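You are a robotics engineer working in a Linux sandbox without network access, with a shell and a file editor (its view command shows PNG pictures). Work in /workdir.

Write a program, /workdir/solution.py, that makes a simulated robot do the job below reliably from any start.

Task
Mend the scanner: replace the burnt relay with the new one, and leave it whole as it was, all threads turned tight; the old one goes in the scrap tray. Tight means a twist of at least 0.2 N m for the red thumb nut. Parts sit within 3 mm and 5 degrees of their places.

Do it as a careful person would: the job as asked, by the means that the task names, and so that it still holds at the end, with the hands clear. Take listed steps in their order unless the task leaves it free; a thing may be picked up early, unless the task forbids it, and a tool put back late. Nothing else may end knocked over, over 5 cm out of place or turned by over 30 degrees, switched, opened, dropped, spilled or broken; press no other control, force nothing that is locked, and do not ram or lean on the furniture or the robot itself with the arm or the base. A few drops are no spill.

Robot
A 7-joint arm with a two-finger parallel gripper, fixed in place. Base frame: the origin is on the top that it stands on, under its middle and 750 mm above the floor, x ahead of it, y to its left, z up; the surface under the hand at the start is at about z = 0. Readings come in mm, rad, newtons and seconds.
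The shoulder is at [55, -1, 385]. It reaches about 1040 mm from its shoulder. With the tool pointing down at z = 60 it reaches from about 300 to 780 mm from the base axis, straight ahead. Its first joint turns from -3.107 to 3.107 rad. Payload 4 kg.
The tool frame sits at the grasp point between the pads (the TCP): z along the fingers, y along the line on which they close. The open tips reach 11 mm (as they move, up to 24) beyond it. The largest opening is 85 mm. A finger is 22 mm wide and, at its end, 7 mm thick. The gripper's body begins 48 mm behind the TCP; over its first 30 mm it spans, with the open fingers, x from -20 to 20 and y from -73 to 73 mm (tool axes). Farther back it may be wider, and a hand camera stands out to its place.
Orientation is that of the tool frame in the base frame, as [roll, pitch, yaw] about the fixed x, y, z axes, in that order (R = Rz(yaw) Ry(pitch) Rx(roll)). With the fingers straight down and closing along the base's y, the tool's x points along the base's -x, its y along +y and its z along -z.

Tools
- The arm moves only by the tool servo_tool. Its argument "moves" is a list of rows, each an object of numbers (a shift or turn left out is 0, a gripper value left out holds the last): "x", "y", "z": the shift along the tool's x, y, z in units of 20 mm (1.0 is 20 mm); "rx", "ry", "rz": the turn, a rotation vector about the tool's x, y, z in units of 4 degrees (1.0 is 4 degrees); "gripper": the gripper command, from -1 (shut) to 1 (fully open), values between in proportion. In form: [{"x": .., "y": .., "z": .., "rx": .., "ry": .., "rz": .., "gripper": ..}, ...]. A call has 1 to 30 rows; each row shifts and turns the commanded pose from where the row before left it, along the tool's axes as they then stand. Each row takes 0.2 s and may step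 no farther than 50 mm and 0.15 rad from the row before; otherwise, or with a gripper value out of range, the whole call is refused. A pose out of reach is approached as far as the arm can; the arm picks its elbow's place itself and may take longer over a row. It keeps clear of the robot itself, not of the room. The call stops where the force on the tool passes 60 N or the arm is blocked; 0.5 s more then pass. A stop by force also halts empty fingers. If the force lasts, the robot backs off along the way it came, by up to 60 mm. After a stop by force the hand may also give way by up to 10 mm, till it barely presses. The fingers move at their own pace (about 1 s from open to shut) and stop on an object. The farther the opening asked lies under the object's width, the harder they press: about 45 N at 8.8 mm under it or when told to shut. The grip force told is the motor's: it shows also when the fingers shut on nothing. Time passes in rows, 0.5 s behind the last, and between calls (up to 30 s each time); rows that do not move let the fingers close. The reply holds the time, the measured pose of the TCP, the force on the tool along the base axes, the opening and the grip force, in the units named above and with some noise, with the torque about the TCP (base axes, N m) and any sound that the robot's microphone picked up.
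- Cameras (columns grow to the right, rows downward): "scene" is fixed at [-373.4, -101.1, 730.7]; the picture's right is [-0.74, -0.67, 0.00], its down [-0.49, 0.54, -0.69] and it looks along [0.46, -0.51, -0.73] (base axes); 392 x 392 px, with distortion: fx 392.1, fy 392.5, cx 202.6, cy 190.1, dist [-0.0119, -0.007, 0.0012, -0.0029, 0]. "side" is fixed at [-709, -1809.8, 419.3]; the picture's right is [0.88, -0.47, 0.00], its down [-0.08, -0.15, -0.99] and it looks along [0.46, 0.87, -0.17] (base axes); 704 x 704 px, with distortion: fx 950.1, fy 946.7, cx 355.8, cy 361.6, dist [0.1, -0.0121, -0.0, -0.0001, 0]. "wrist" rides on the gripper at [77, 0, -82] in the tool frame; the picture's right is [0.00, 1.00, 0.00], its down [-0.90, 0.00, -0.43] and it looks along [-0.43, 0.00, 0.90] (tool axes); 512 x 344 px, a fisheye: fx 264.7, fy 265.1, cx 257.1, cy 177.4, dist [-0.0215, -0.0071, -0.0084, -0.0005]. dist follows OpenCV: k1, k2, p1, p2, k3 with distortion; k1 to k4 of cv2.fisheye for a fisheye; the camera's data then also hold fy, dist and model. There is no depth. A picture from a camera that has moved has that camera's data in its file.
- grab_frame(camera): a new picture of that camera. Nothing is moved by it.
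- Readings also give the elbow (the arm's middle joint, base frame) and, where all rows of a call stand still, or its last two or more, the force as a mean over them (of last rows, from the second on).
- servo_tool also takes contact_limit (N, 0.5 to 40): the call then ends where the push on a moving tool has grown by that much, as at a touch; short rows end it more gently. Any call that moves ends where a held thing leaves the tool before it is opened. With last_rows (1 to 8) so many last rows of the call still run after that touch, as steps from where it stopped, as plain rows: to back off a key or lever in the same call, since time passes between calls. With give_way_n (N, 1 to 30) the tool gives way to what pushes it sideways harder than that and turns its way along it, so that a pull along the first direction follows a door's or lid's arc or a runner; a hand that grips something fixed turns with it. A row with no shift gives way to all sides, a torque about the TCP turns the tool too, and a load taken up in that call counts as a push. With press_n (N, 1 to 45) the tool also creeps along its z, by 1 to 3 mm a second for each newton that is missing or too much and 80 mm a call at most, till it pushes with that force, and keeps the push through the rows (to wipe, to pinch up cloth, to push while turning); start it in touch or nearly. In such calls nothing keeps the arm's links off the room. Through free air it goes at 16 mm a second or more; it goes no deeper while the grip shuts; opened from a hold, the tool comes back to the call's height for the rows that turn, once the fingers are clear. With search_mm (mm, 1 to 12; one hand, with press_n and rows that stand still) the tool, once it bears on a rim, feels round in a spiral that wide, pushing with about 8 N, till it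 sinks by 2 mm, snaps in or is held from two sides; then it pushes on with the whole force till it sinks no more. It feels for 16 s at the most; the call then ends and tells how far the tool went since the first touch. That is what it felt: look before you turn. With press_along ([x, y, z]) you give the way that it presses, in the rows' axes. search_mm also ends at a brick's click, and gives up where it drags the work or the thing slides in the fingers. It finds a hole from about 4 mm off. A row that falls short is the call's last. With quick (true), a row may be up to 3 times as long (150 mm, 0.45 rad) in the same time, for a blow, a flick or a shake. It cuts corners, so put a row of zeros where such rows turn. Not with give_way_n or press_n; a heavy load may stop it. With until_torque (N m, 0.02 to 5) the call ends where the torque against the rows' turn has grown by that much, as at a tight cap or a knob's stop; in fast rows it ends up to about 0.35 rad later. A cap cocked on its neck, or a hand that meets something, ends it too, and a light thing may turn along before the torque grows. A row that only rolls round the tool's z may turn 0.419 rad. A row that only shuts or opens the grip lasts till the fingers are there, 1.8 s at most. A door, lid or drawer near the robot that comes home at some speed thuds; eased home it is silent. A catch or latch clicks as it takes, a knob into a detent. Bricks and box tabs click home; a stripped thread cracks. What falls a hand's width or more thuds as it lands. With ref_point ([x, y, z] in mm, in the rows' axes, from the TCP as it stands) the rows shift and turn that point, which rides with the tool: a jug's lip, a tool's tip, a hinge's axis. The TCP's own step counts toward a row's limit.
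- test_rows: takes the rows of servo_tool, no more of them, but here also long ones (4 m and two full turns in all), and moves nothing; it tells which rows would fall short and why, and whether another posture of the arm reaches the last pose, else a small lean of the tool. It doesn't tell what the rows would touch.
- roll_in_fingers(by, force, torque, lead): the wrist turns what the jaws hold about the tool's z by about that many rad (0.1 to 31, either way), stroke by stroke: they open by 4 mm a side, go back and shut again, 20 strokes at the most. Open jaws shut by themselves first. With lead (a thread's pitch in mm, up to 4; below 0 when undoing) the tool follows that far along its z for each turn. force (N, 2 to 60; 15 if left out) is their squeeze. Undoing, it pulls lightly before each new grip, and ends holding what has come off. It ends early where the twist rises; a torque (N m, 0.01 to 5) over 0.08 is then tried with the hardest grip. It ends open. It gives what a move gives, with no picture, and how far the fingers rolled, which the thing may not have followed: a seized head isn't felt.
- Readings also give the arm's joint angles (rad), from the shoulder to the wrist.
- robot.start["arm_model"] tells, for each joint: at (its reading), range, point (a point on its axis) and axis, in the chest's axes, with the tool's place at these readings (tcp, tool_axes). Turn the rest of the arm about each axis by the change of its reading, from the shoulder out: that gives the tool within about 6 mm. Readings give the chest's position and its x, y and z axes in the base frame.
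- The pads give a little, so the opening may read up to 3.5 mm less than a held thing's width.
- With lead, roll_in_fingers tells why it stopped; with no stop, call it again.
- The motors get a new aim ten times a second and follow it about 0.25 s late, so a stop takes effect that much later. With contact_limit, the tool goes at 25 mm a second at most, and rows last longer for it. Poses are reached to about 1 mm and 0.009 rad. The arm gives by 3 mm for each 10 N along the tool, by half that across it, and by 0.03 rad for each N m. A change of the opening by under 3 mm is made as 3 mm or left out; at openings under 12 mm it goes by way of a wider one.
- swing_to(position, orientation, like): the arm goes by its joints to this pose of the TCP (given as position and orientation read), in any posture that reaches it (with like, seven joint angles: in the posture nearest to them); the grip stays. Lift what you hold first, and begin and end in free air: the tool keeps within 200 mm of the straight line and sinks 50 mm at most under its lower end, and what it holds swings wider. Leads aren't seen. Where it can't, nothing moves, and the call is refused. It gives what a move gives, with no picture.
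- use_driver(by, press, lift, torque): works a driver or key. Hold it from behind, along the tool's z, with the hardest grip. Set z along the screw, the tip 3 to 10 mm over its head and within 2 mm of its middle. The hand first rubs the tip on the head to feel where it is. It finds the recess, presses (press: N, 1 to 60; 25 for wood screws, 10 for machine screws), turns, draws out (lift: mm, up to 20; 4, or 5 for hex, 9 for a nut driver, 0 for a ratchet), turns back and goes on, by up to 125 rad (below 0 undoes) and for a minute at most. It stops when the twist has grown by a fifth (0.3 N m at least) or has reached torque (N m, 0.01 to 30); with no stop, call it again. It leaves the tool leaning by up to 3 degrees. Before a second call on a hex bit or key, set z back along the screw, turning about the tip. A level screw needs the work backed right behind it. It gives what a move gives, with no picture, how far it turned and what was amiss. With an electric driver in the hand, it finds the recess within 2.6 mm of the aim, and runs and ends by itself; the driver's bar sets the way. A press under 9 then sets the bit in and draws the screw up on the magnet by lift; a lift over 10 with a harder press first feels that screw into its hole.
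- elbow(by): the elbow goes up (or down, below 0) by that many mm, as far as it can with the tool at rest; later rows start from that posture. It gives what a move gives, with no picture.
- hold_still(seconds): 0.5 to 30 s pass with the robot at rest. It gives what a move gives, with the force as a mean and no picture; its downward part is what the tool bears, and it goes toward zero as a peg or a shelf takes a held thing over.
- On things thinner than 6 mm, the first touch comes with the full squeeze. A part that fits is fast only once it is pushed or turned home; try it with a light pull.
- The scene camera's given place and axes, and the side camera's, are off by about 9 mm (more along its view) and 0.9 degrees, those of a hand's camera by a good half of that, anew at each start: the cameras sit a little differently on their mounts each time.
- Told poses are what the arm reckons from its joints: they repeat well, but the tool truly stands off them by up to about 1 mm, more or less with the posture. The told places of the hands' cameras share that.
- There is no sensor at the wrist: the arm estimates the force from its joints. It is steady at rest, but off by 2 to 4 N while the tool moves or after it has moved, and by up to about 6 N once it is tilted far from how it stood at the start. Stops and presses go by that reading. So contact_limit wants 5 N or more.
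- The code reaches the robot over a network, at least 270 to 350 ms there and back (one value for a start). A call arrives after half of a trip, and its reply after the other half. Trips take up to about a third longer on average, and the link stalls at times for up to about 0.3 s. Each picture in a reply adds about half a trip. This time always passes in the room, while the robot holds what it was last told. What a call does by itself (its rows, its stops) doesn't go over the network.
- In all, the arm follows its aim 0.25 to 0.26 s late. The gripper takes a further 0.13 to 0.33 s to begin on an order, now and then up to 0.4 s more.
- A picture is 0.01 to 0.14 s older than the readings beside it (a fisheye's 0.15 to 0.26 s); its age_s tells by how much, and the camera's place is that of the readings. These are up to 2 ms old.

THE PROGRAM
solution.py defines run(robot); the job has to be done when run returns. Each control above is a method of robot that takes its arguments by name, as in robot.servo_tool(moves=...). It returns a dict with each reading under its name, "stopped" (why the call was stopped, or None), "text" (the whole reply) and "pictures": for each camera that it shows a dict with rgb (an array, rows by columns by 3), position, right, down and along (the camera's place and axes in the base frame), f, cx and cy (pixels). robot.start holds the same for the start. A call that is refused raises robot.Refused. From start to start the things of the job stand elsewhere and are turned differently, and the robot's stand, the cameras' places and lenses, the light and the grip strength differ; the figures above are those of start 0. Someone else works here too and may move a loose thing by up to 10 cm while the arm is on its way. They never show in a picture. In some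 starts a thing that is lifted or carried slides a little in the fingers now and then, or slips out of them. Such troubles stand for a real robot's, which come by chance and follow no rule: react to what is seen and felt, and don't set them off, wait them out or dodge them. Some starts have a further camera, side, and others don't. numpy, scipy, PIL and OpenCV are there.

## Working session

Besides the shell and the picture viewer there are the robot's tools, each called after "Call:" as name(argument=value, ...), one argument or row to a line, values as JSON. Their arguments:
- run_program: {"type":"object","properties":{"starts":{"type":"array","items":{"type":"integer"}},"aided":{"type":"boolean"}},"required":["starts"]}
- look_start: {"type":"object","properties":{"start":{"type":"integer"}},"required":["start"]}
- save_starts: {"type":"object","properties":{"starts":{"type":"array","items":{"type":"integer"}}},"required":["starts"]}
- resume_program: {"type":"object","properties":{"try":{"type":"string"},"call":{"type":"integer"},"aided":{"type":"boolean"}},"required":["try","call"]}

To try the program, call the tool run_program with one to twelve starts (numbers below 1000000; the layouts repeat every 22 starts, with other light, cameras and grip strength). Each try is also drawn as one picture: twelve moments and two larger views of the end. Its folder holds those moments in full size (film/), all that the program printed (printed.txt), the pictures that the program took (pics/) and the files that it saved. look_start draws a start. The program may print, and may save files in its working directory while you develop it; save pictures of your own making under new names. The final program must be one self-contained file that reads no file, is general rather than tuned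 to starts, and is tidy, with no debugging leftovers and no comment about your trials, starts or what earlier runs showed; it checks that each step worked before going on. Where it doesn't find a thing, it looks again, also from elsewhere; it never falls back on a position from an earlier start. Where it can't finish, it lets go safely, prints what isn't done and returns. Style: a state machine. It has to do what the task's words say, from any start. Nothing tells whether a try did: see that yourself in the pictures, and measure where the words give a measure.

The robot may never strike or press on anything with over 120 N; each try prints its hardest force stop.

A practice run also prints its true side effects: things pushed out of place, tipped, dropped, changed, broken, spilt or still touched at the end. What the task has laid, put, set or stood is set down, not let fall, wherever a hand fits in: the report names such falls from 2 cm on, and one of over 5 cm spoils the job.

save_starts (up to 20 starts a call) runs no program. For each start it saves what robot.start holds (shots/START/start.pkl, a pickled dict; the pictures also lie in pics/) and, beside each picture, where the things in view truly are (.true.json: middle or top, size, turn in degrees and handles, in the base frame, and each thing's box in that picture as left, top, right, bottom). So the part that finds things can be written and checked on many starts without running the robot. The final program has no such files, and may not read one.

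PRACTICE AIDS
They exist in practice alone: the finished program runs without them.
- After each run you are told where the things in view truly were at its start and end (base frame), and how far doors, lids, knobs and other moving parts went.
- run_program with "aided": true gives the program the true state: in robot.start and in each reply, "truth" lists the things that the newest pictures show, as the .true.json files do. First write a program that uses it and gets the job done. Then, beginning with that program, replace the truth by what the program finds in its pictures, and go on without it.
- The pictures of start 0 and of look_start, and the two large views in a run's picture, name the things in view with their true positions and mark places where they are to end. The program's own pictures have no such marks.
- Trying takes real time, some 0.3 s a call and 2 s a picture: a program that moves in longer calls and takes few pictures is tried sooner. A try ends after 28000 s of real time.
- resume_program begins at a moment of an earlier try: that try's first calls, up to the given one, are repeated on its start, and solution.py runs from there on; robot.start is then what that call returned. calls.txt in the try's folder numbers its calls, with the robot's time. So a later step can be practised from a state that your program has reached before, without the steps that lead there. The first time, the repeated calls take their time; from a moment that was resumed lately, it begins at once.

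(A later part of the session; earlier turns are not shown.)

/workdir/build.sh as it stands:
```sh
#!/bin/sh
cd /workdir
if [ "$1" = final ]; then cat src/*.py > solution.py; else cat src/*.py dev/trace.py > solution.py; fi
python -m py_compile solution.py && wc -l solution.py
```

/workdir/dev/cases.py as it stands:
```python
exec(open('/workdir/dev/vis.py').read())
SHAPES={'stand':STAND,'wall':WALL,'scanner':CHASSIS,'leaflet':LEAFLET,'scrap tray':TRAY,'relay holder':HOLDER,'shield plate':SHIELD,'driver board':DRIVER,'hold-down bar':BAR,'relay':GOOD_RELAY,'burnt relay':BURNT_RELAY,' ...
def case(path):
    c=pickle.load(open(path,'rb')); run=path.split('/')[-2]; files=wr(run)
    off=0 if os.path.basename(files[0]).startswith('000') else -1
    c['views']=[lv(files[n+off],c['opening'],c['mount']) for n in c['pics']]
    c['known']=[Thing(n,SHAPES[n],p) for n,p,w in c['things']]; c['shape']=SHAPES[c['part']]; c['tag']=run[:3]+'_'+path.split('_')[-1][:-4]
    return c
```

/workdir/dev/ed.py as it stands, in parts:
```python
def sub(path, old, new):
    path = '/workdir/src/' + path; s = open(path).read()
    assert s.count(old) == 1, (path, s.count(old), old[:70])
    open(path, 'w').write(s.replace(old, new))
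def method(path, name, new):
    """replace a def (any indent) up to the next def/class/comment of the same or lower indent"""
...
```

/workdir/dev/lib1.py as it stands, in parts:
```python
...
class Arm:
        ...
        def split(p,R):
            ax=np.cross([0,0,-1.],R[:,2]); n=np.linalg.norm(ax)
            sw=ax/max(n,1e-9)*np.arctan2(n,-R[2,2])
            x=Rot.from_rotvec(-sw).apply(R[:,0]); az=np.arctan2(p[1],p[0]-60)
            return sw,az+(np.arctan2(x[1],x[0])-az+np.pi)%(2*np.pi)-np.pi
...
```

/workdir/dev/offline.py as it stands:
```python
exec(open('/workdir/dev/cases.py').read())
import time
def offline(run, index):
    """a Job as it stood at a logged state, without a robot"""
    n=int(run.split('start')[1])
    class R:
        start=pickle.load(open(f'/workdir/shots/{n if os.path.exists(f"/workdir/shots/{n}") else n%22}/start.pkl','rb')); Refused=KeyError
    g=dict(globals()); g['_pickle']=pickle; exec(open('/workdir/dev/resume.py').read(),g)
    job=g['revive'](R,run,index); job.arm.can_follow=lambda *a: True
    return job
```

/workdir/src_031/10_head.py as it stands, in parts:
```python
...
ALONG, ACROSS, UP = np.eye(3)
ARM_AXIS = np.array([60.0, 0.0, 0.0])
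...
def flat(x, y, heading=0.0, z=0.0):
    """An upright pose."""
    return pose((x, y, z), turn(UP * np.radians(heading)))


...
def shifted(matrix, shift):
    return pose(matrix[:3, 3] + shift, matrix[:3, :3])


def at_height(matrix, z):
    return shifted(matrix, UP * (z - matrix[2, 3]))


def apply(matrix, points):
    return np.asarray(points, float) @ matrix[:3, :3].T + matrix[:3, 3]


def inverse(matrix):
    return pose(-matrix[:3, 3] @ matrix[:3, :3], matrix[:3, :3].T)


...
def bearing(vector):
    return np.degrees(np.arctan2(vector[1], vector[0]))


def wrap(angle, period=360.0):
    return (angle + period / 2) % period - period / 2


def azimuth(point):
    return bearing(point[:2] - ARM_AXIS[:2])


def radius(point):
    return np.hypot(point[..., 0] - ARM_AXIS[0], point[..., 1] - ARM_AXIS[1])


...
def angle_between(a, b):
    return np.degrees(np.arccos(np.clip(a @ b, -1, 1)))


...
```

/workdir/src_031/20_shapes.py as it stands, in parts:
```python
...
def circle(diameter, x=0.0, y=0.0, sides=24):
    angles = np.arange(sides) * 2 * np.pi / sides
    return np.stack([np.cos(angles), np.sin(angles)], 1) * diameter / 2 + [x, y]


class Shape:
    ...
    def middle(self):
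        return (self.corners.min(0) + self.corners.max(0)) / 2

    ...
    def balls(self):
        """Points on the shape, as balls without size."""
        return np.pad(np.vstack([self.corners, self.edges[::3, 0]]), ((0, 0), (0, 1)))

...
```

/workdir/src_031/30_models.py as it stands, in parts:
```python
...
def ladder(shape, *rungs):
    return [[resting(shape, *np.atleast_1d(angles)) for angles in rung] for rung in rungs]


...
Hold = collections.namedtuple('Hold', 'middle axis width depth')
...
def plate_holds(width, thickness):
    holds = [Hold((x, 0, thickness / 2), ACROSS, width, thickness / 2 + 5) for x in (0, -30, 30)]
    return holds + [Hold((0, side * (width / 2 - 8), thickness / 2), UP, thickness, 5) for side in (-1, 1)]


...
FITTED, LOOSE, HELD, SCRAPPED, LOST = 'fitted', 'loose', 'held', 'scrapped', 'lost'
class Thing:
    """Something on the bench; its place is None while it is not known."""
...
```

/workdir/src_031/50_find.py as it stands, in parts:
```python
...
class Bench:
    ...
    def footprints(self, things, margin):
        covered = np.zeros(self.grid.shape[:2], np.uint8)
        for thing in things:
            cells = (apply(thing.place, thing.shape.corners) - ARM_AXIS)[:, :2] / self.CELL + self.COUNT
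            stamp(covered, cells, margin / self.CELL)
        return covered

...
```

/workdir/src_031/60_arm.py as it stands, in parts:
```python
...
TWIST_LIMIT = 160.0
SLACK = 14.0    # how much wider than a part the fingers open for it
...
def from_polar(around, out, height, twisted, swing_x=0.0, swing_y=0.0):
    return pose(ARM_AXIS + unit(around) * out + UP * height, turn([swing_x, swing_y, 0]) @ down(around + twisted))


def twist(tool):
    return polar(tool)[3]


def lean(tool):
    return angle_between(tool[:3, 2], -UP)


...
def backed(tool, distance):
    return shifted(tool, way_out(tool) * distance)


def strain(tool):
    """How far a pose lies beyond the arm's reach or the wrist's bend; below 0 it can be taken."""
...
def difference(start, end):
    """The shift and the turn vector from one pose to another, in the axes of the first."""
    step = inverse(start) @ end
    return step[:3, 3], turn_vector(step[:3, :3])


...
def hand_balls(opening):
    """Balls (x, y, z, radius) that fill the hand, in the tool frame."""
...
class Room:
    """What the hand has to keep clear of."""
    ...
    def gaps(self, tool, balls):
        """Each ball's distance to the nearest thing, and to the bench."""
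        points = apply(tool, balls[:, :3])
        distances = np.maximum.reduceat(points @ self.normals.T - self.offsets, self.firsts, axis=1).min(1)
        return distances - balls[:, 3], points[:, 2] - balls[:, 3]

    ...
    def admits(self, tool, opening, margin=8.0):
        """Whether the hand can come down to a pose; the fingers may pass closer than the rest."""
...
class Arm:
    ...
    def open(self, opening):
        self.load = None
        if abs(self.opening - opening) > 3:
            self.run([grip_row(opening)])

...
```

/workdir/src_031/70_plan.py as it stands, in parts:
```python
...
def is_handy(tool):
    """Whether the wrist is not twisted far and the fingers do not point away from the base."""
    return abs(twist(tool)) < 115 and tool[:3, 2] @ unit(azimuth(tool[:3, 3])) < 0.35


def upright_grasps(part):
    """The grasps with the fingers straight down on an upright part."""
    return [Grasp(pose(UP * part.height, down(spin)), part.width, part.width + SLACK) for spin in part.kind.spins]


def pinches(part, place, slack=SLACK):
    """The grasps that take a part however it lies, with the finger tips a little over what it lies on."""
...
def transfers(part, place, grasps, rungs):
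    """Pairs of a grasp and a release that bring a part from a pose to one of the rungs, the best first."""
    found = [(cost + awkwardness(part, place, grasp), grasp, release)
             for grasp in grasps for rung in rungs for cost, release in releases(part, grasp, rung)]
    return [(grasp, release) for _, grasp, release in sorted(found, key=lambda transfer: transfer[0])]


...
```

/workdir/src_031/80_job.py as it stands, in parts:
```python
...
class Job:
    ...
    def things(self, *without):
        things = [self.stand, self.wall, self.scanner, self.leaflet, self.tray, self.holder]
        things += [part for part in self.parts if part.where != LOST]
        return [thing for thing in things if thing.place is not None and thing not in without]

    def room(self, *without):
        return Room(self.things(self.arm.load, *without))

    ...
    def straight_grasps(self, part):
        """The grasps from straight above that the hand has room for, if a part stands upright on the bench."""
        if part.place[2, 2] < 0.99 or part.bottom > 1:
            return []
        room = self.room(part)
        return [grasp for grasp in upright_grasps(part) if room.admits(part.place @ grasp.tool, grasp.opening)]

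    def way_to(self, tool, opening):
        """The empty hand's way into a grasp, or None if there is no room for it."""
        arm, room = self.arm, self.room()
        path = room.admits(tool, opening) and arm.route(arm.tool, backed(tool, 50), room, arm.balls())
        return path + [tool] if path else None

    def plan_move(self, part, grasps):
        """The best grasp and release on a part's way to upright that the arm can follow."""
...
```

```bash
cd /workdir; ./build.sh; cat > /tmp/a1.py <<'E'
exec(open('/workdir/dev/offline.py').read())
import subprocess
lines=[l for l in open('/workdir/runs/032_start14/log.txt') if l.startswith('==')]
idx=[i for i,l in enumerate(lines) if l.startswith('== set_right driver')]
print(idx, len(lines))
job=offline('032_start14', idx[4])
part=job.plates[1]
print(vec(part.place), len(job.laid_askew))
for t in job.things(): print(t.name, np.round(vec(t.place),0))
rungs=part.kind.ladder
P=list(pinches(part,part.place))
print(len(P))
for rank in range(3):
    T=transfers(part,part.place,P,[rungs[rank]])
    print('rank',rank,len(T))
    for g,r in T[:10]:
        print('   w',g.width,'take lean',round(lean(part.place@g.tool)),'put lean',round(lean(r@g.tool)), 'in hand',np.round(vec(g.tool),0), 'way', bool(job.way_to(part.place@g.tool,g.opening)))
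T=transfers(part,rungs[1][0],pinches(part,rungs[1][0]),rungs[:1])
print('onward from 136',len(T))
for g,r in T[:10]:
    print('   w',g.width,'take lean',round(lean(rungs[1][0]@g.tool)),'put lean',round(lean(r@g.tool)), 'in hand',np.round(vec(g.tool),0))
E
python /tmp/a1.py
```

```text
1985 solution.py
[14, 16, 18, 20, 21, 22, 23, 24, 25] 26
[ 555.44  428.23   20.48 -180.      0.11   30.37] 0
stand [0. 0. 0. 0. 0. 0.]
wall [185. 354.   0.   0.   0.  43.]
scanner [329. 303.   0.   0.   0.  47.]
leaflet [185. 354.   0.   0.   0.  43.]
scrap tray [451. 517.   0.   0.   0. 134.]
relay holder [597. 343.   0.   0.   0.  53.]
shield plate [435. 244.   0.   0.   0.  45.]
driver board [ 555.  428.   20. -180.    0.   30.]
hold-down bar [329. 303.  55.   0.   0.  47.]
first thumb nut [468. 180.   0.   0.   0. -30.]
second thumb nut [163. 284.   0.   0.   0. -60.]
relay [292. 264.  23.   0.   0.  47.]
relay [317. 290.  23.   0.   0.  47.]
relay [341. 316.  23.   0.   0.  47.]
relay [366. 342.  23.   0.   0.  47.]
new relay [556. 261.   0.  -0.  -0. -91.]
106
rank 0 0
rank 1 76
   w 21.6 take lean 0 put lean 44 in hand [ -0.   0. -12.  -0.   0.   0.] way False
   w 21.6 take lean 0 put lean 44 in hand [ -0.   0. -12.  -0.   0.   0.] way False
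   w 21.6 take lean 0 put lean 44 in hand [ -0.   0. -12.   0.  -0. 180.] way False
   w 21.6 take lean 0 put lean 44 in hand [ -0.   0. -12.   0.  -0. 180.] way False
   w 21.6 take lean 0 put lean 44 in hand [-0.  0. -9. -0.  0.  0.] way False
   w 21.6 take lean 0 put lean 44 in hand [ -0.   0.  -9.   0.  -0. 180.] way False
   w 21.6 take lean 0 put lean 44 in hand [-0.  0. -9. -0.  0.  0.] way False
   w 21.6 take lean 0 put lean 44 in hand [ -0.   0.  -9.   0.  -0. 180.] way False
   w 21.6 take lean 15 put lean 46 in hand [  5.   0. -14.  -0. -15.   0.] way False
   w 21.6 take lean 15 put lean 46 in hand [  5.   0. -14.   0.  15. 180.] way False
rank 2 212
   w 21.6 take lean 0 put lean 0 in hand [-0.  0. -9. -0.  0.  0.] way False
   w 21.6 take lean 0 put lean 0 in hand [-0.  0. -9. -0.  0.  0.] way False
   w 21.6 take lean 0 put lean 0 in hand [ -0.   0.  -9.   0.  -0. 180.] way False
   w 21.6 take lean 0 put lean 0 in hand [ -0.   0.  -9.   0.  -0. 180.] way False
   w 21.6 take lean 0 put lean 0 in hand [ -0.   0. -12.  -0.   0.   0.] way False
   w 21.6 take lean 0 put lean 0 in hand [ -0.   0. -12.  -0.   0.   0.] way False
   w 21.6 take lean 0 put lean 0 in hand [ -0.   0. -12.   0.  -0. 180.] way False
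   w 21.6 take lean 0 put lean 0 in hand [ -0.   0. -12.   0.  -0. 180.] way False
   w 21.6 take lean 15 put lean 15 in hand [  5.   0.  -8.  -0. -15.   0.] way False
   w 21.6 take lean 15 put lean 15 in hand [  5.   0.  -8.  -0. -15.   0.] way False
onward from 136 14
   w 1.7 take lean 46 put lean 45 in hand [ 0. 38.  1. 90.  0.  0.]
   w 1.7 take lean 46 put lean 45 in hand [   0.   38.    1.  -90.    0. -180.]
   w 1.7 take lean 48 put lean 47 in hand [  5.  37.   1.  90.   0. -15.]
   w 1.7 take lean 48 put lean 47 in hand [-5. 37.  1. 90.  0. 15.]
   w 1.7 take lean 48 put lean 47 in hand [  -5.   37.    1.  -90.    0. -165.]
   w 1.7 take lean 48 put lean 47 in hand [  5.  37.   1. -90.   0. 165.]
   w 1.7 take lean 53 put lean 52 in hand [  9.  35.   1.  90.   0. -30.]
   w 1.7 take lean 53 put lean 52 in hand [-9. 35.  1. 90.  0. 30.]
   w 1.7 take lean 53 put lean 52 in hand [  -9.   35.    1.  -90.    0. -150.]
   w 1.7 take lean 53 put lean 52 in hand [  9.  35.   1. -90.   0. 150.]
```

```bash
cd /workdir; cat > /tmp/a2.py <<'E'
exec(open('/workdir/dev/offline.py').read())
job=offline('032_start14', 21)
part=job.plates[1]
job.arm.tool=from_polar(azimuth(part.middle),550,150,0)
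rungs=part.kind.ladder
grasps=[g for slack in (SLACK,SLACK/2) for g in pinches(part,part.place,slack) if job.way_to(part.place@g.tool,g.opening)]
print(len(grasps))
things=job.things(part); room=Room(things); bench=job.bench
rung=rungs[1]
onward=[g for g,_ in transfers(part,rung[0],pinches(part,rung[0]),rungs[:1])]
for margin in (14,6):
  for grasp,release in transfers(part,part.place,grasps,[rung])[:4]:
    put=release@grasp.tool
    outline=np.vstack([apply(place,part.shape.corners) for place in (release,rung[0])])*[1,1,0]
    spots=bench.spots(outline,things,margin,stride=3)
    c=collections.Counter()
    for s in spots:
        S=flat(*s)
        a=room.admits(S@put,grasp.opening)
        tools=[(S@rung[0]@g.tool,g.opening) for g in onward[:6]]
        h=any(is_handy(t) for t,o in tools)
        b=any(room.admits(t,o,10) for t,o in tools)
        hb=any(is_handy(t) and room.admits(t,o,10) for t,o in tools)
        c['n']+=1;c['put']+=a;c['handy']+=h;c['later']+=b;c['hb']+=hb;c['all']+=a and hb; c['all_nohandy']+=a and b
    print(margin,grasp.width,np.round(vec(grasp.tool)),dict(c))
img=np.dstack([bench.bare*120]*3).astype(np.uint8); img[bench.footprints(things,1)>0]=(0,0,255)
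cv2.imwrite('/tmp/bench.png',cv2.resize(img[200:,200:],None,fx=4,fy=4,interpolation=0))
E
time python /tmp/a2.py
```

```text
28
14 54 [ -0.  -0. -13.  -0.   0.   0.] {'n': 58, 'put': 1, 'handy': 58, 'later': 30, 'hb': 29, 'all': 0, 'all_nohandy': 1}
14 54 [ -0.  -0. -13.  -0.   0.   0.] {'n': 58, 'put': 1, 'handy': 58, 'later': 30, 'hb': 29, 'all': 0, 'all_nohandy': 1}
14 54 [ 30.   0. -13.  -0.   0.   0.] {'n': 58, 'put': 2, 'handy': 58, 'later': 30, 'hb': 29, 'all': 1, 'all_nohandy': 2}
14 54 [ 30.   0. -13.  -0.   0.   0.] {'n': 58, 'put': 4, 'handy': 58, 'later': 30, 'hb': 29, 'all': 1, 'all_nohandy': 2}
6 54 [ -0.  -0. -13.  -0.   0.   0.] {'n': 156, 'put': 26, 'handy': 155, 'later': 100, 'hb': 94, 'all': 16, 'all_nohandy': 21}
6 54 [ -0.  -0. -13.  -0.   0.   0.] {'n': 156, 'put': 17, 'handy': 155, 'later': 100, 'hb': 94, 'all': 11, 'all_nohandy': 15}
6 54 [ 30.   0. -13.  -0.   0.   0.] {'n': 156, 'put': 29, 'handy': 155, 'later': 100, 'hb': 94, 'all': 21, 'all_nohandy': 26}
6 54 [ 30.   0. -13.  -0.   0.   0.] {'n': 156, 'put': 29, 'handy': 155, 'later': 100, 'hb': 94, 'all': 17, 'all_nohandy': 22}
real	0m10.891s
user	0m11.181s
sys	0m0.141s
```

View /tmp/bench.png

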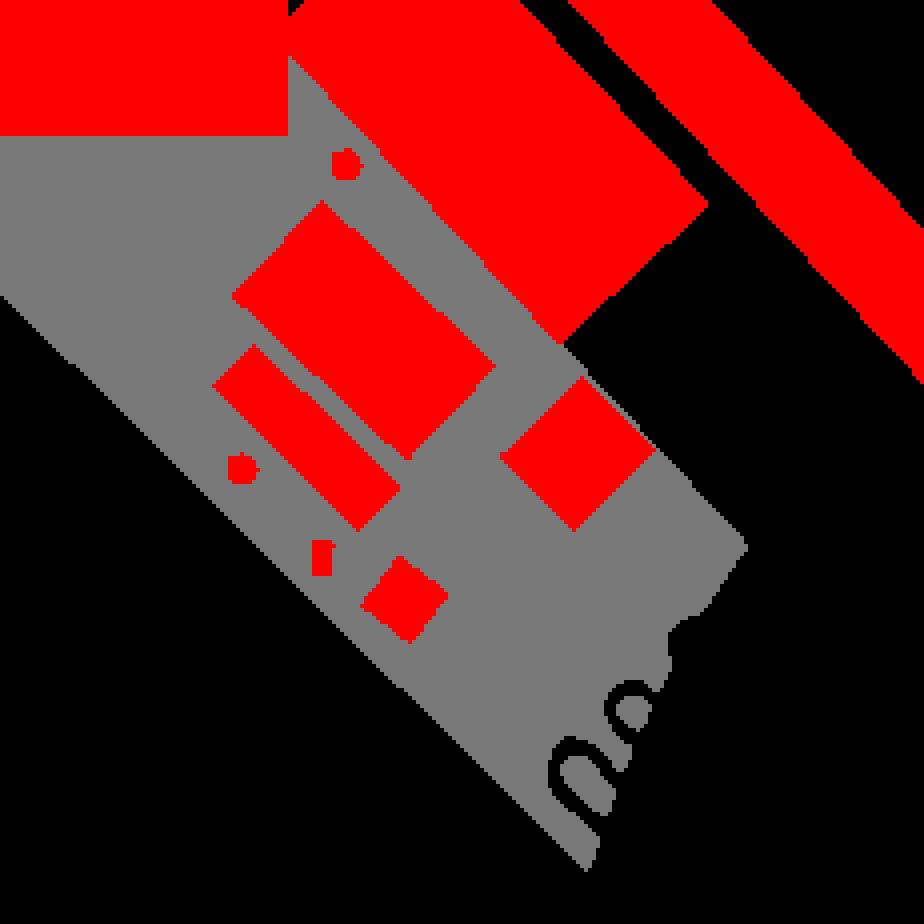

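```bash
cd /workdir; cat dev/resume.py; cat dev/cases.py; ls runs | grep -E '^0(28|29|30|31|32)' | tr '\n' ' '; cat dev/ed.py
```

```text
# ================= development: revive a Job from an earlier try
import glob as _glob, json as _json
from PIL import Image as _Image
def _load_view(path, opening, mount):
    p = _json.load(open(path[:-4] + '.json')); p['rgb'] = np.array(_Image.open(path).convert('RGB'))
    d = _pickle.load(open('/workdir/shots/0/start.pkl', 'rb')); w = d['pictures']['wrist']
    tic = inverse(pose(w['position'], np.array([w[k] for k in ('right', 'down', 'along')]).T)) @ pose(d['position'], Rotation.from_euler('xyz', d['orientation']).as_matrix())
    return View(p, View(p).told @ tic, opening, mount)
def _restore(job, record):
    known = list(record[3]); job.arm.mount = record[2]
    for thing in [job.stand, job.wall, job.scanner, job.leaflet, job.tray, job.holder] + job.parts:
        if known and (known[0][0] == thing.name or (known[0][0] == 'burnt relay' and thing in job.relays)):
            name, thing.place, where = known.pop(0)
            if where: thing.where = where
            if name == 'burnt relay': job.burnt = thing
        elif thing in job.parts and thing.place is not None: thing.where = LOST
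def revive(robot, run, index):
    job = Job(robot); records = _pickle.load(open(f'/workdir/runs/{run}/states.pkl', 'rb'))
    _restore(job, records[0])
    views = [_load_view(p, 85, job.arm.mount) for p in sorted(_glob.glob(f'/workdir/runs/{run}/pics/*wrist.png'))[1:7]]
    job.bench = Bench(views, job.leaflet.place, front_edge(views[:2], job.leaflet.place, job.things(job.stand, job.wall)), job.things())
    for record in records[:index + 1]: _restore(job, record)
    job.arm.backdrop = Room([job.leaflet, job.wall])
    if job.burnt:
        job.burnt.name, job.new.seat = 'burnt relay', job.burnt.seat
        for relay in job.relays: relay.shape = BURNT_RELAY if relay is job.burnt else GOOD_RELAY
    for part in job.parts:
        part.askew = part.where == LOST
        if part.where == HELD: part.in_hand = inverse(job.arm.tool) @ part.place; job.arm.load, job.arm.pinch, job.part = part, job.arm.opening, part
    job.tight = {nut for nut in job.nuts if nut.where == FITTED}
    return job
def _snapshot(job, tag, views):
    _pickle.dump(dict(mount=job.arm.mount, pics=[v.number for v in views], opening=job.arm.opening, part=job.part.name, last=job.part.place,
                      things=[(t.name, t.place, getattr(t, 'where', None)) for t in job.things(job.part)]), open(f'case_{tag}.pkl', 'wb'))
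exec(open('/workdir/dev/vis.py').read())
SHAPES={'stand':STAND,'wall':WALL,'scanner':CHASSIS,'leaflet':LEAFLET,'scrap tray':TRAY,'relay holder':HOLDER,'shield plate':SHIELD,'driver board':DRIVER,'hold-down bar':BAR,'relay':GOOD_RELAY,'burnt relay':BURNT_RELAY,'new relay':GOOD_RELAY,'first thumb nut':NUT,'second thumb nut':NUT}
def case(path):
    c=pickle.load(open(path,'rb')); run=path.split('/')[-2]; files=wr(run)
    off=0 if os.path.basename(files[0]).startswith('000') else -1
    c['views']=[lv(files[n+off],c['opening'],c['mount']) for n in c['pics']]
    c['known']=[Thing(n,SHAPES[n],p) for n,p,w in c['things']]; c['shape']=SHAPES[c['part']]; c['tag']=run[:3]+'_'+path.split('_')[-1][:-4]
    return c
028_start15 028_start44 028_start45 028_start47 028_start48 028_start49 028_start50 028_start51 029_start45 029_start50 029_start51 029_start52 029_start54 029_start55 029_start57 029_start61 030_start102 030_start103 030_start104 030_start106 030_start107 030_start108 030_start109 030_start119 030_start121 030_start122 030_start123 030_start124 031_start103 031_start104 031_start106 031_start109 031_start112 031_start113 031_start119 031_start121 031_start122 031_start123 032_start0 032_start1 032_start10 032_start11 032_start13 032_start14 032_start20 032_start4 032_start5 032_start8 def sub(path, old, new):
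    path = '/workdir/src/' + path; s = open(path).read()
    assert s.count(old) == 1, (path, s.count(old), old[:70])
    open(path, 'w').write(s.replace(old, new))
def method(path, name, new):
    """replace a def (any indent) up to the next def/class/comment of the same or lower indent"""
    import re
    path = '/workdir/src/' + path; lines = open(path).read().split('\n')
    at = [i for i, l in enumerate(lines) if re.match(rf'\s*def {name}\(', l)]; assert len(at) == 1, (name, at)
    i = at[0]; ind = len(lines[i]) - len(lines[i].lstrip()); j = i + 1
    while j < len(lines) and (not lines[j].strip() or len(lines[j]) - len(lines[j].lstrip()) > ind): j += 1
    while not lines[j - 1].strip(): j -= 1
    lines[i:j] = new.strip('\n').split('\n') if new else []
    open(path, 'w').write('\n'.join(lines))
```

```bash
cd /workdir; cat > dev/bench_right.py <<'E'
exec(open('/workdir/dev/offline.py').read())
import sys, glob
half=int(sys.argv[1])
runs={}
for r in sorted(glob.glob('/workdir/runs/0[23][0-9]_start*')):
    name=os.path.basename(r)
    if name[:3] in ('028','029','031','032','030') and os.path.exists(r+'/states.pkl') and os.path.exists(r+'/log.txt'):
        L=[l.strip() for l in open(r+'/log.txt') if l.startswith('==')]
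        if any('mount shield' in l for l in L) and not any('search' in l for l in L): runs[int(name.split('start')[1])%22]=(name,L)
tot=collections.Counter()
for lay,(name,L) in sorted(runs.items()):
    if lay%2!=half: continue
    out=[]
    for state,k in (('park shield plate',0),('park driver board',1),('park hold-down bar',2),('mount hold-down bar',2),('mount driver board',1),('mount shield plate',0)):
        i=L.index('== '+state)
        job=offline(name,i); part=job.plates[k]; job.arm.load=None; part.where=LOOSE
        rng=np.random.default_rng(lay*10+k)
        rungs=part.kind.ladder
        spots=job.bench.spots(apply(rungs[2][0],part.shape.corners)*[1,1,0],job.things(part),3)
        spots=spots[np.linalg.norm(spots[:,:2]-job.scanner.middle[:2],axis=1)<300]
        if not len(spots): out.append('-'); continue
        part.place=flat(*spots[rng.integers(len(spots))])@rungs[2][0]
        res='loop'; t0=time.time(); hist=''
        try:
            for step in range(8):
                job.arm.tool=from_polar(azimuth(part.middle),np.clip(radius(part.middle),300,600),170,0); job.arm.joints[6]=0
                if job.straight_grasps(part): res='ok'; break
                grasps=[g for slack in (SLACK,SLACK/2) for g in pinches(part,part.place,slack) if job.way_to(part.place@g.tool,g.opening)]
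                if not grasps: res='noget'; break
                grasp,goal=job.plan_move(part,grasps)
                job.laid_askew.append(goal)
                # where it comes to rest
                best=min(((angle_between(goal[2,:3],(t@flat(0,0,s))[2,:3]),r,t,s) for r,rung in enumerate(rungs) for t in rung for s in part.kind.spins),key=lambda x:x[0])
                _,r,t,s=best; spot=goal@inverse(t@flat(0,0,s)); part.place=at_height(spot,0)@rungs[r][0]; hist+=str(r)
        except Trouble as e: res=str(e)[:6]
        out.append(f'{res}:{hist}:{time.time()-t0:.0f}s'); tot[res]+=1
    print(lay,name,out,flush=True)
print(tot)
E
(timeout 560 python dev/bench_right.py 0 > /tmp/br0.txt 2>&1 &) ; timeout 560 python dev/bench_right.py 1 > /tmp/br1.txt 2>&1; sleep 5; cat /tmp/br0.txt /tmp/br1.txt
```

```text
0 032_start0 ['no way::7s', 'no way::5s', 'no way::12s', 'no way::13s', 'no way::5s', 'no way::6s']
2 031_start112 ['ok:10:4s', 'ok:10:5s', 'ok:10:6s', 'ok:10:4s', 'ok:10:4s', 'ok:10:3s']
4 032_start4 ['ok:10:4s', 'no way:22:18s', 'ok:10:6s', 'noget::1s', 'no way:22:21s', 'ok:10:5s']
6 029_start50 ['ok:10:3s', 'noget:1:3s', 'ok:10:9s', 'ok:10:13s', 'noget:1:3s', 'ok:10:7s']
8 029_start52 ['no way:222:26s', 'ok:10:6s', 'ok:10:8s', 'ok:10:3s', 'ok:10:6s', 'no way:222:24s']
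10 029_start54 ['ok:110:11s', 'ok:10:5s', 'ok:2210:32s', 'ok:2210:35s', 'ok:10:3s', 'ok:110:7s']
1 029_start45 ['noget::1s', 'noget:1:3s', 'ok:10:9s', 'ok:10:11s', 'noget:1:4s', 'no way:2222222:73s']
3 028_start47 ['ok:10:5s', 'loop:22222222:53s', 'ok:10:3s', 'ok:10:3s', 'loop:22222222:60s', 'ok:10:6s']
5 028_start49 ['no way:22:27s', 'no way:22:24s', 'ok:10:18s', 'ok:10:16s', 'no way:22:19s', 'ok:10:5s']
7 029_start51 ['ok:10:7s', 'ok:10:3s', 'ok:10:10s', 'ok:10:8s', 'ok:10:2s', 'ok:10:6s']
9 031_start119 ['ok:210:9s', 'ok:10:4s', 'no way:22:33s', 'ok:10:8s', 'ok:10:2s', 'ok:10:5s']
11 031_start121 ['ok:10:8s', 'ok:10:5s', 'ok:10:4s', 'ok:10:8s', 'ok:10:3s', 'ok:10:6s']
13 031_start123 ['ok:10:3s', 'noget:1:5s', 'ok:10:5s', 'ok:10:5s', 'ok:10:3s', 'ok:10:2s']
```

```bash
cd /workdir; cat > /tmp/a3.py <<'E'
exec(open('/workdir/dev/offline.py').read())
import sys
tiles=[]
for name,lay,state,k in [('032_start0',0,'park shield plate',0),('029_start45',1,'park shield plate',0),('029_start45',1,'mount shield plate',0),('028_start47',3,'park driver board',1),('028_start49',5,'park shield plate',0),('029_start52',8,'park shield plate',0)]:
    L=[l.strip() for l in open(f'/workdir/runs/{name}/log.txt') if l.startswith('==')]
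    job=offline(name,L.index('== '+state)); part=job.plates[k]; job.arm.load=None; part.where=LOOSE
    rng=np.random.default_rng(lay*10+k); rungs=part.kind.ladder
    spots=job.bench.spots(apply(rungs[2][0],part.shape.corners)*[1,1,0],job.things(part),3)
    spots=spots[np.linalg.norm(spots[:,:2]-job.scanner.middle[:2],axis=1)<300]
    part.place=flat(*spots[rng.integers(len(spots))])@rungs[2][0]
    job.arm.tool=from_polar(azimuth(part.middle),np.clip(radius(part.middle),300,600),170,0); job.arm.joints[6]=0
    grasps=[g for slack in (SLACK,SLACK/2) for g in pinches(part,part.place,slack) if job.way_to(part.place@g.tool,g.opening)]
    print(name,state,len(grasps),np.round(vec(part.place)))
    things=job.things(part); room=Room(things); bench=job.bench
    rung=rungs[1]
    onward=[g for g,_ in transfers(part,rung[0],pinches(part,rung[0]),rungs[:1])]
    T=transfers(part,part.place,grasps,[rung]); print(' transfers',len(T),'onward',len(onward),[round(lean(rung[0]@g.tool)) for g in onward])
    for margin in (14,6):
      for grasp,release in T[:1]:
        put=release@grasp.tool
        outline=np.vstack([apply(place,part.shape.corners) for place in (release,rung[0])])*[1,1,0]
        spots=bench.spots(outline,things,margin,stride=4)
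        c=collections.Counter()
        for s in spots:
            S=flat(*s)
            a=room.admits(S@put,grasp.opening)
            tools=[(S@rung[0]@g.tool,g.opening) for g in onward[:6]]
            h=any(is_handy(t) for t,o in tools)
            b=any(room.admits(t,o,10) for t,o in tools)
            hb=any(is_handy(t) and room.admits(t,o,10) for t,o in tools)
            c['n']+=1;c['put']+=a;c['handy']+=h;c['later']+=b;c['hb']+=hb;c['all']+=a and hb; c['all_nohandy']+=a and b
        print('  ',margin,grasp.width,'put lean',round(lean(put)),dict(c))
    img=np.dstack([bench.bare*120]*3).astype(np.uint8); img[bench.footprints(things,1)>0]=(0,0,255); img[bench.footprints([part],1)>0]=(0,255,0)
    cv2.circle(img,(215,215),685//4,(255,255,0)); cv2.circle(img,(215,215),270//4,(255,255,0))
    tiles.append(img)
cv2.imwrite('/tmp/bench.png',np.vstack([np.hstack(tiles[:3]),np.hstack(tiles[3:])]))
E
time python /tmp/a3.py
```

```text
032_start0 park shield plate 38 [ -56. -244.   19.  180.    0. -135.]
 transfers 8 onward 6 [55, 55, 56, 56, 56, 56]
   14 56 put lean 35 {'n': 4, 'put': 0, 'handy': 2, 'later': 0, 'hb': 0, 'all': 0, 'all_nohandy': 0}
   6 56 put lean 35 {'n': 28, 'put': 0, 'handy': 17, 'later': 0, 'hb': 0, 'all': 0, 'all_nohandy': 0}
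029_start45 park shield plate 0 [ 40. 460.  20. 180.   0.  15.]
 transfers 0 onward 6 [55, 55, 56, 56, 56, 56]
029_start45 mount shield plate 111 [ 48. 444.  20. 180.   0.  15.]
 transfers 24 onward 6 [55, 55, 56, 56, 56, 56]
   14 56 put lean 35 {'n': 90, 'put': 25, 'handy': 48, 'later': 17, 'hb': 2, 'all': 1, 'all_nohandy': 1}
   6 56 put lean 35 {'n': 254, 'put': 74, 'handy': 154, 'later': 47, 'hb': 26, 'all': 1, 'all_nohandy': 1}
028_start47 park driver board 52 [ 168. -248.   20.  180.   -0.  135.]
 transfers 20 onward 14 [46, 46, 48, 48, 48, 48, 53, 53, 53, 53, 57, 57, 57, 57]
   14 54 put lean 44 {'n': 100, 'put': 21, 'handy': 61, 'later': 34, 'hb': 17, 'all': 0, 'all_nohandy': 0}
   6 54 put lean 44 {'n': 204, 'put': 40, 'handy': 122, 'later': 68, 'hb': 35, 'all': 0, 'all_nohandy': 0}
028_start49 park shield plate 120 [ 332. -232.   19.  180.    0.  165.]
 transfers 24 onward 6 [55, 55, 56, 56, 56, 56]
   14 56 put lean 35 {'n': 98, 'put': 39, 'handy': 87, 'later': 39, 'hb': 39, 'all': 0, 'all_nohandy': 0}
   6 56 put lean 35 {'n': 308, 'put': 97, 'handy': 278, 'later': 107, 'hb': 107, 'all': 0, 'all_nohandy': 0}
029_start52 park shield plate 44 [372.   8.  20. 180.   0. -15.]
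 transfers 12 onward 6 [55, 55, 56, 56, 56, 56]
   14 56 put lean 35 {'n': 60, 'put': 13, 'handy': 55, 'later': 12, 'hb': 12, 'all': 0, 'all_nohandy': 0}
   6 56 put lean 35 {'n': 148, 'put': 33, 'handy': 130, 'later': 33, 'hb': 32, 'all': 1, 'all_nohandy': 1}
real	0m34.614s
user	0m35.835s
sys	0m0.503s
```

View /tmp/bench.png

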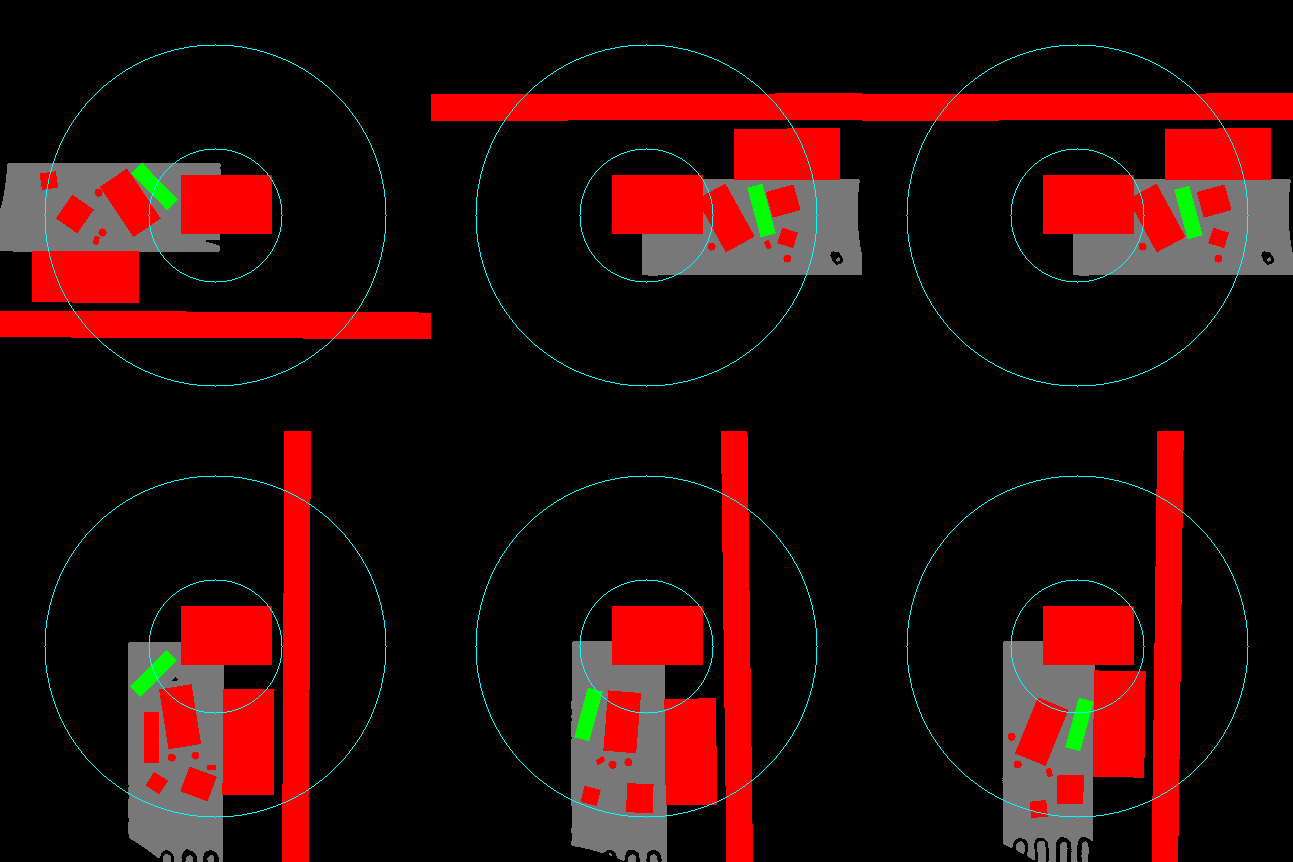

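```bash
cd /workdir; cat > /tmp/a4.py <<'E'
exec(open('/workdir/dev/offline.py').read())
for name,lay,state,k in [('029_start50',6,'park driver board',1),('029_start45',1,'park driver board',1),('031_start123',13,'park driver board',1)]:
    L=[l.strip() for l in open(f'/workdir/runs/{name}/log.txt') if l.startswith('==')]
    job=offline(name,L.index('== '+state)); part=job.plates[k]; job.arm.load=None; part.where=LOOSE
    rng=np.random.default_rng(lay*10+k); rungs=part.kind.ladder
    spots=job.bench.spots(apply(rungs[2][0],part.shape.corners)*[1,1,0],job.things(part),3)
    spots=spots[np.linalg.norm(spots[:,:2]-job.scanner.middle[:2],axis=1)<300]
    part.place=flat(*spots[rng.integers(len(spots))])@rungs[2][0]
    job.arm.tool=from_polar(azimuth(part.middle),np.clip(radius(part.middle),300,600),170,0); job.arm.joints[6]=0
    grasps=[g for slack in (SLACK,SLACK/2) for g in pinches(part,part.place,slack) if job.way_to(part.place@g.tool,g.opening)]
    grasp,goal=job.plan_move(part,grasps)
    part.place=goal
    print(name,np.round(vec(goal)),'opening',job.arm.opening)
    job.arm.tool=from_polar(azimuth(part.middle),np.clip(radius(part.middle),300,600),170,0)
    r0,r1=job.room(part),job.room()
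    for g in pinches(part,goal):
        t=goal@g.tool
        if r0.admits(t,g.opening): print('  ',g.width,round(lean(t)),round(twist(t)),'with part',r1.admits(t,g.opening),'way',bool(job.way_to(t,g.opening)), np.round(r1.gaps(backed(t,50),job.arm.balls())[0].min(),1), np.round(r1.gaps(backed(t,50),job.arm.balls())[1].min(),1))
E
time python /tmp/a4.py
```

```text
029_start50 [ 662.  317.   29. -136.    0.   14.] opening 85.1
   21.6 44 -12 with part False way False 57.3 37.7
   1.7 48 -9 with part False way False 43.3 46.5
   1.7 53 -3 with part False way False 39.3 44.4
029_start45 [255. 412.  29. 136.   0. -90.] opening 85.1
   21.6 44 -153 with part False way False 57.3 37.7
   21.6 44 27 with part False way False 57.3 37.7
   1.7 53 9 with part False way False 24.0 44.4
   1.7 48 16 with part False way False 22.8 46.5
031_start123 [ 198. -267.   29.  136.    0.  164.] opening 85.2
   21.6 44 -132 with part False way False 57.3 37.7
   21.6 44 48 with part False way False 57.3 37.7
   1.7 48 -144 with part False way False 42.5 46.5
   1.7 53 -151 with part False way False 26.3 44.3
   1.7 57 -155 with part False way False 29.4 43.1
   1.7 57 25 with part False way False 29.4 43.1
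   1.7 53 29 with part False way False 26.3 44.3
   1.7 48 36 with part False way False 34.5 46.5
real	0m15.881s
user	0m16.560s
sys	0m0.319s
```

```bash
cd /workdir; cat > /tmp/e1.py <<'E'
exec(open('/workdir/dev/ed.py').read())
sub('30_models.py', """    return holds + [Hold((0, side * (width / 2 - 8), thickness / 2), UP, thickness, 5) for side in (-1, 1)]
""", """    return holds + [Hold((x, side * (width / 2 - 8), thickness / 2), UP, thickness, 5)
                    for x in (0, -40, 40) for side in (-1, 1)]
""")
method('70_plan.py','moves','''
def onward_grasps(part, rank):
    """The grasps that take a part further up its ladder from a rung, the best first."""
    if not rank:
        return upright_grasps(part)
    rest, above = part.kind.ladder[rank][0], part.kind.ladder[:rank]
    itself = Room([Thing(part.name, part.shape, rest)])
    grasps = [grasp for grasp in pinches(part, rest) if itself.fits(rest @ grasp.tool, grasp.opening)]
    return list({id(grasp): grasp for grasp, _ in transfers(part, rest, grasps, above)}.values())[:12]


def moves(bench, part, grasps, things, reserved, tried):
    """Ways to get a part upright, the best first: a grasp, and the pose in which the part is let go.

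    Where no grasp sets it upright at once, it is laid where the next one takes it up the ladder, and not
    the way in which that has been tried before.
    """
    room, rungs = Room(things), part.kind.ladder
    aims = [(0, things + reserved, 14)] + [(rank, things, margin) for rank in range(len(rungs)) for margin in (14, 5)]
    for rank, others, margin in aims:
        rest, later, onward = rungs[rank][0], Room(others), onward_grasps(part, rank)

        def leads_on(spot, goal):
            if rank and any(np.linalg.norm(difference(before, goal)[1]) < 0.45 for before in tried):
                return False
            tools = ((spot @ rest @ grasp.tool, grasp.opening) for grasp in onward)
            return any(is_handy(tool) and later.admits(tool, opening, 10) for tool, opening in tools)

        for grasp, release in transfers(part, part.place, grasps, [rungs[rank]])[:24]:
            put = release @ grasp.tool
            outline = np.vstack([apply(place, part.shape.corners) for place in (release, rest)]) * [1, 1, 0]
            spots = bench.spots(outline, others, margin, stride=6 if margin > 10 else 3)
            twists = wrap(spots[:, 2] + bearing(put[:, 1]) + 90 - bearing((spots - ARM_AXIS).T))
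            costs = (np.abs(radius(spots) - 500) + 0.3 * np.linalg.norm(spots[:, :2] - part.middle[:2], axis=1)
                     + np.abs(twists - twist(part.place @ grasp.tool) / 2))
            likeliest = (flat(*spot) for spot in spots[np.argsort(costs)][:2500])
            good = (spot for spot in likeliest
                    if room.admits(spot @ put, grasp.opening) and leads_on(spot, spot @ release))
            yield from ((grasp, spot @ release) for spot in itertools.islice(good, 0, 20, 5))
''')
method('60_arm.py','admits','''
    def fits(self, tool, opening, margin=8.0):
        """Whether the hand has room to come down to a pose; the fingers may pass closer than the rest."""
        balls = hand_balls(opening)
        finger = balls[:, 3] < 5
        for rise in (0, 15, 30, 60, 100, 160):
            to_things, to_bench = self.gaps(shifted(backed(tool, min(rise, 50)), max(rise - 50, 0) * UP), balls)
            if (to_things < np.where(finger, margin / 4, margin)).any() or (to_bench[~finger] < margin).any():
                return False
        return True

    def admits(self, tool, opening, margin=8.0):
        """Whether the arm reaches a pose and the hand fits in there."""
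        reached = abs(twist(tool)) <= TWIST_LIMIT and max(strain(tool), strain(shifted(tool, 70 * UP))) <= 0
        return reached and self.fits(tool, opening, margin)
''')
E
python /tmp/e1.py; ./build.sh; head -5 dev/vis.py
(timeout 1500 python dev/bench_right.py 0 > /tmp/br0b.txt 2>&1 &) ; timeout 1500 python dev/bench_right.py 1 > /tmp/br1b.txt 2>&1; sleep 5; cat /tmp/br0b.txt /tmp/br1b.txt
```

```text
1998 solution.py
import sys,glob,json,os,pickle,re
sys.path.insert(0,'/workdir/dev')
from mont import mont
import cam
for f in sorted(glob.glob('/workdir/src/*.py')): exec(compile(open(f).read(),f,'exec'),globals())
Still running in the background as job /tmp/bash_jobs.1000/66cc868697c6 (pid 24044).
```

```bash
cat /tmp/br0b.txt /tmp/br1b.txt
```

```text
0 032_start0 ['loop:22222222:132s', 'ok:10:10s', 'ok:10:27s', 'ok:10:28s', 'ok:10:8s', 'no way:2222222:122s']
2 031_start112 ['ok:10:3s', 'ok:10:5s', 'ok:10:3s', 'ok:10:5s', 'ok:10:5s', 'ok:10:3s']
4 032_start4 ['ok:10:7s', 'ok:10:9s', 'ok:10:6s', 'noget::1s', 'ok:10:9s', 'ok:10:7s']
6 029_start50 ['ok:10:4s', 'ok:10:4s', 'ok:10:10s', 'ok:10:13s', 'ok:10:3s', 'ok:10:7s']
8 029_start52 ['ok:10:6s', 'ok:10:4s', 'ok:10:7s', 'ok:10:4s', 'ok:10:5s', 'ok:10:4s']
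10 029_start54 ['ok:110:8s', 'ok:10:5s', 'ok:10:23s', 'ok:10:19s', 'ok:10:5s', 'ok:110:4s']
12 031_start122 ['noget::0s', 'ok:10:9s', 'ok:10:9s', 'ok:10:9s', 'ok:10:9s', 'ok:10:8s']
14 030_start124 ['ok:10:6s', 'ok:10:7s', 'ok:10:7s', 'ok:10:7s', 'ok:10:4s', 'ok:10:4s']
16 031_start104 ['ok:10:2s', 'ok:10:3s', 'ok:10:9s', 'ok:10:6s', 'ok:10:2s', 'ok:10:2s']
18 031_start106 ['ok:10:9s', 'ok:10:3s', 'ok:10:3s', 'ok:10:3s', 'ok:10:7s', 'ok:10:2s']
20 032_start20 ['ok:10:8s', 'ok:10:3s', 'ok:10:8s', 'ok:10:6s', 'ok:10:5s', 'ok:10:9s']
Counter({'ok': 62, 'noget': 2, 'loop': 1, 'no way': 1})
1 029_start45 ['noget::1s', 'ok:10:8s', 'ok:10:11s', 'ok:10:11s', 'ok:10:5s', 'ok:10:16s']
3 028_start47 ['ok:10:9s', 'ok:10:9s', 'ok:10:4s', 'ok:10:4s', 'ok:10:13s', 'ok:10:9s']
5 028_start49 ['ok:10:17s', 'ok:10:15s', 'ok:10:16s', 'ok:10:17s', 'ok:10:15s', 'ok:10:9s']
7 029_start51 ['ok:10:6s', 'ok:10:3s', 'ok:10:8s', 'ok:10:9s', 'ok:10:3s', 'ok:10:7s']
9 031_start119 ['ok:210:14s', 'ok:10:9s', 'ok:10:20s', 'ok:10:5s', 'ok:10:2s', 'ok:10:4s']
11 031_start121 ['ok:10:5s', 'ok:10:5s', 'ok:10:4s', 'ok:10:6s', 'ok:10:2s', 'ok:10:5s']
13 031_start123 ['ok:10:2s', 'ok:10:5s', 'ok:10:4s', 'ok:10:5s', 'ok:10:3s', 'ok:10:2s']
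15 031_start103 ['ok:10:9s', 'ok:10:6s', 'ok:1110:60s', 'ok:1110:53s', 'ok:10:5s', 'ok:10:12s']
17 029_start61 ['ok:10:18s', 'no way:2222:101s', 'ok:10:20s', 'ok:10:13s', 'loop:22222222:141s', 'ok:10:13s']
19 030_start107 ['ok:10:8s', 'ok:10:6s', 'ok:10:7s', 'ok:10:5s', 'ok:10:7s', 'ok:10:6s']
```

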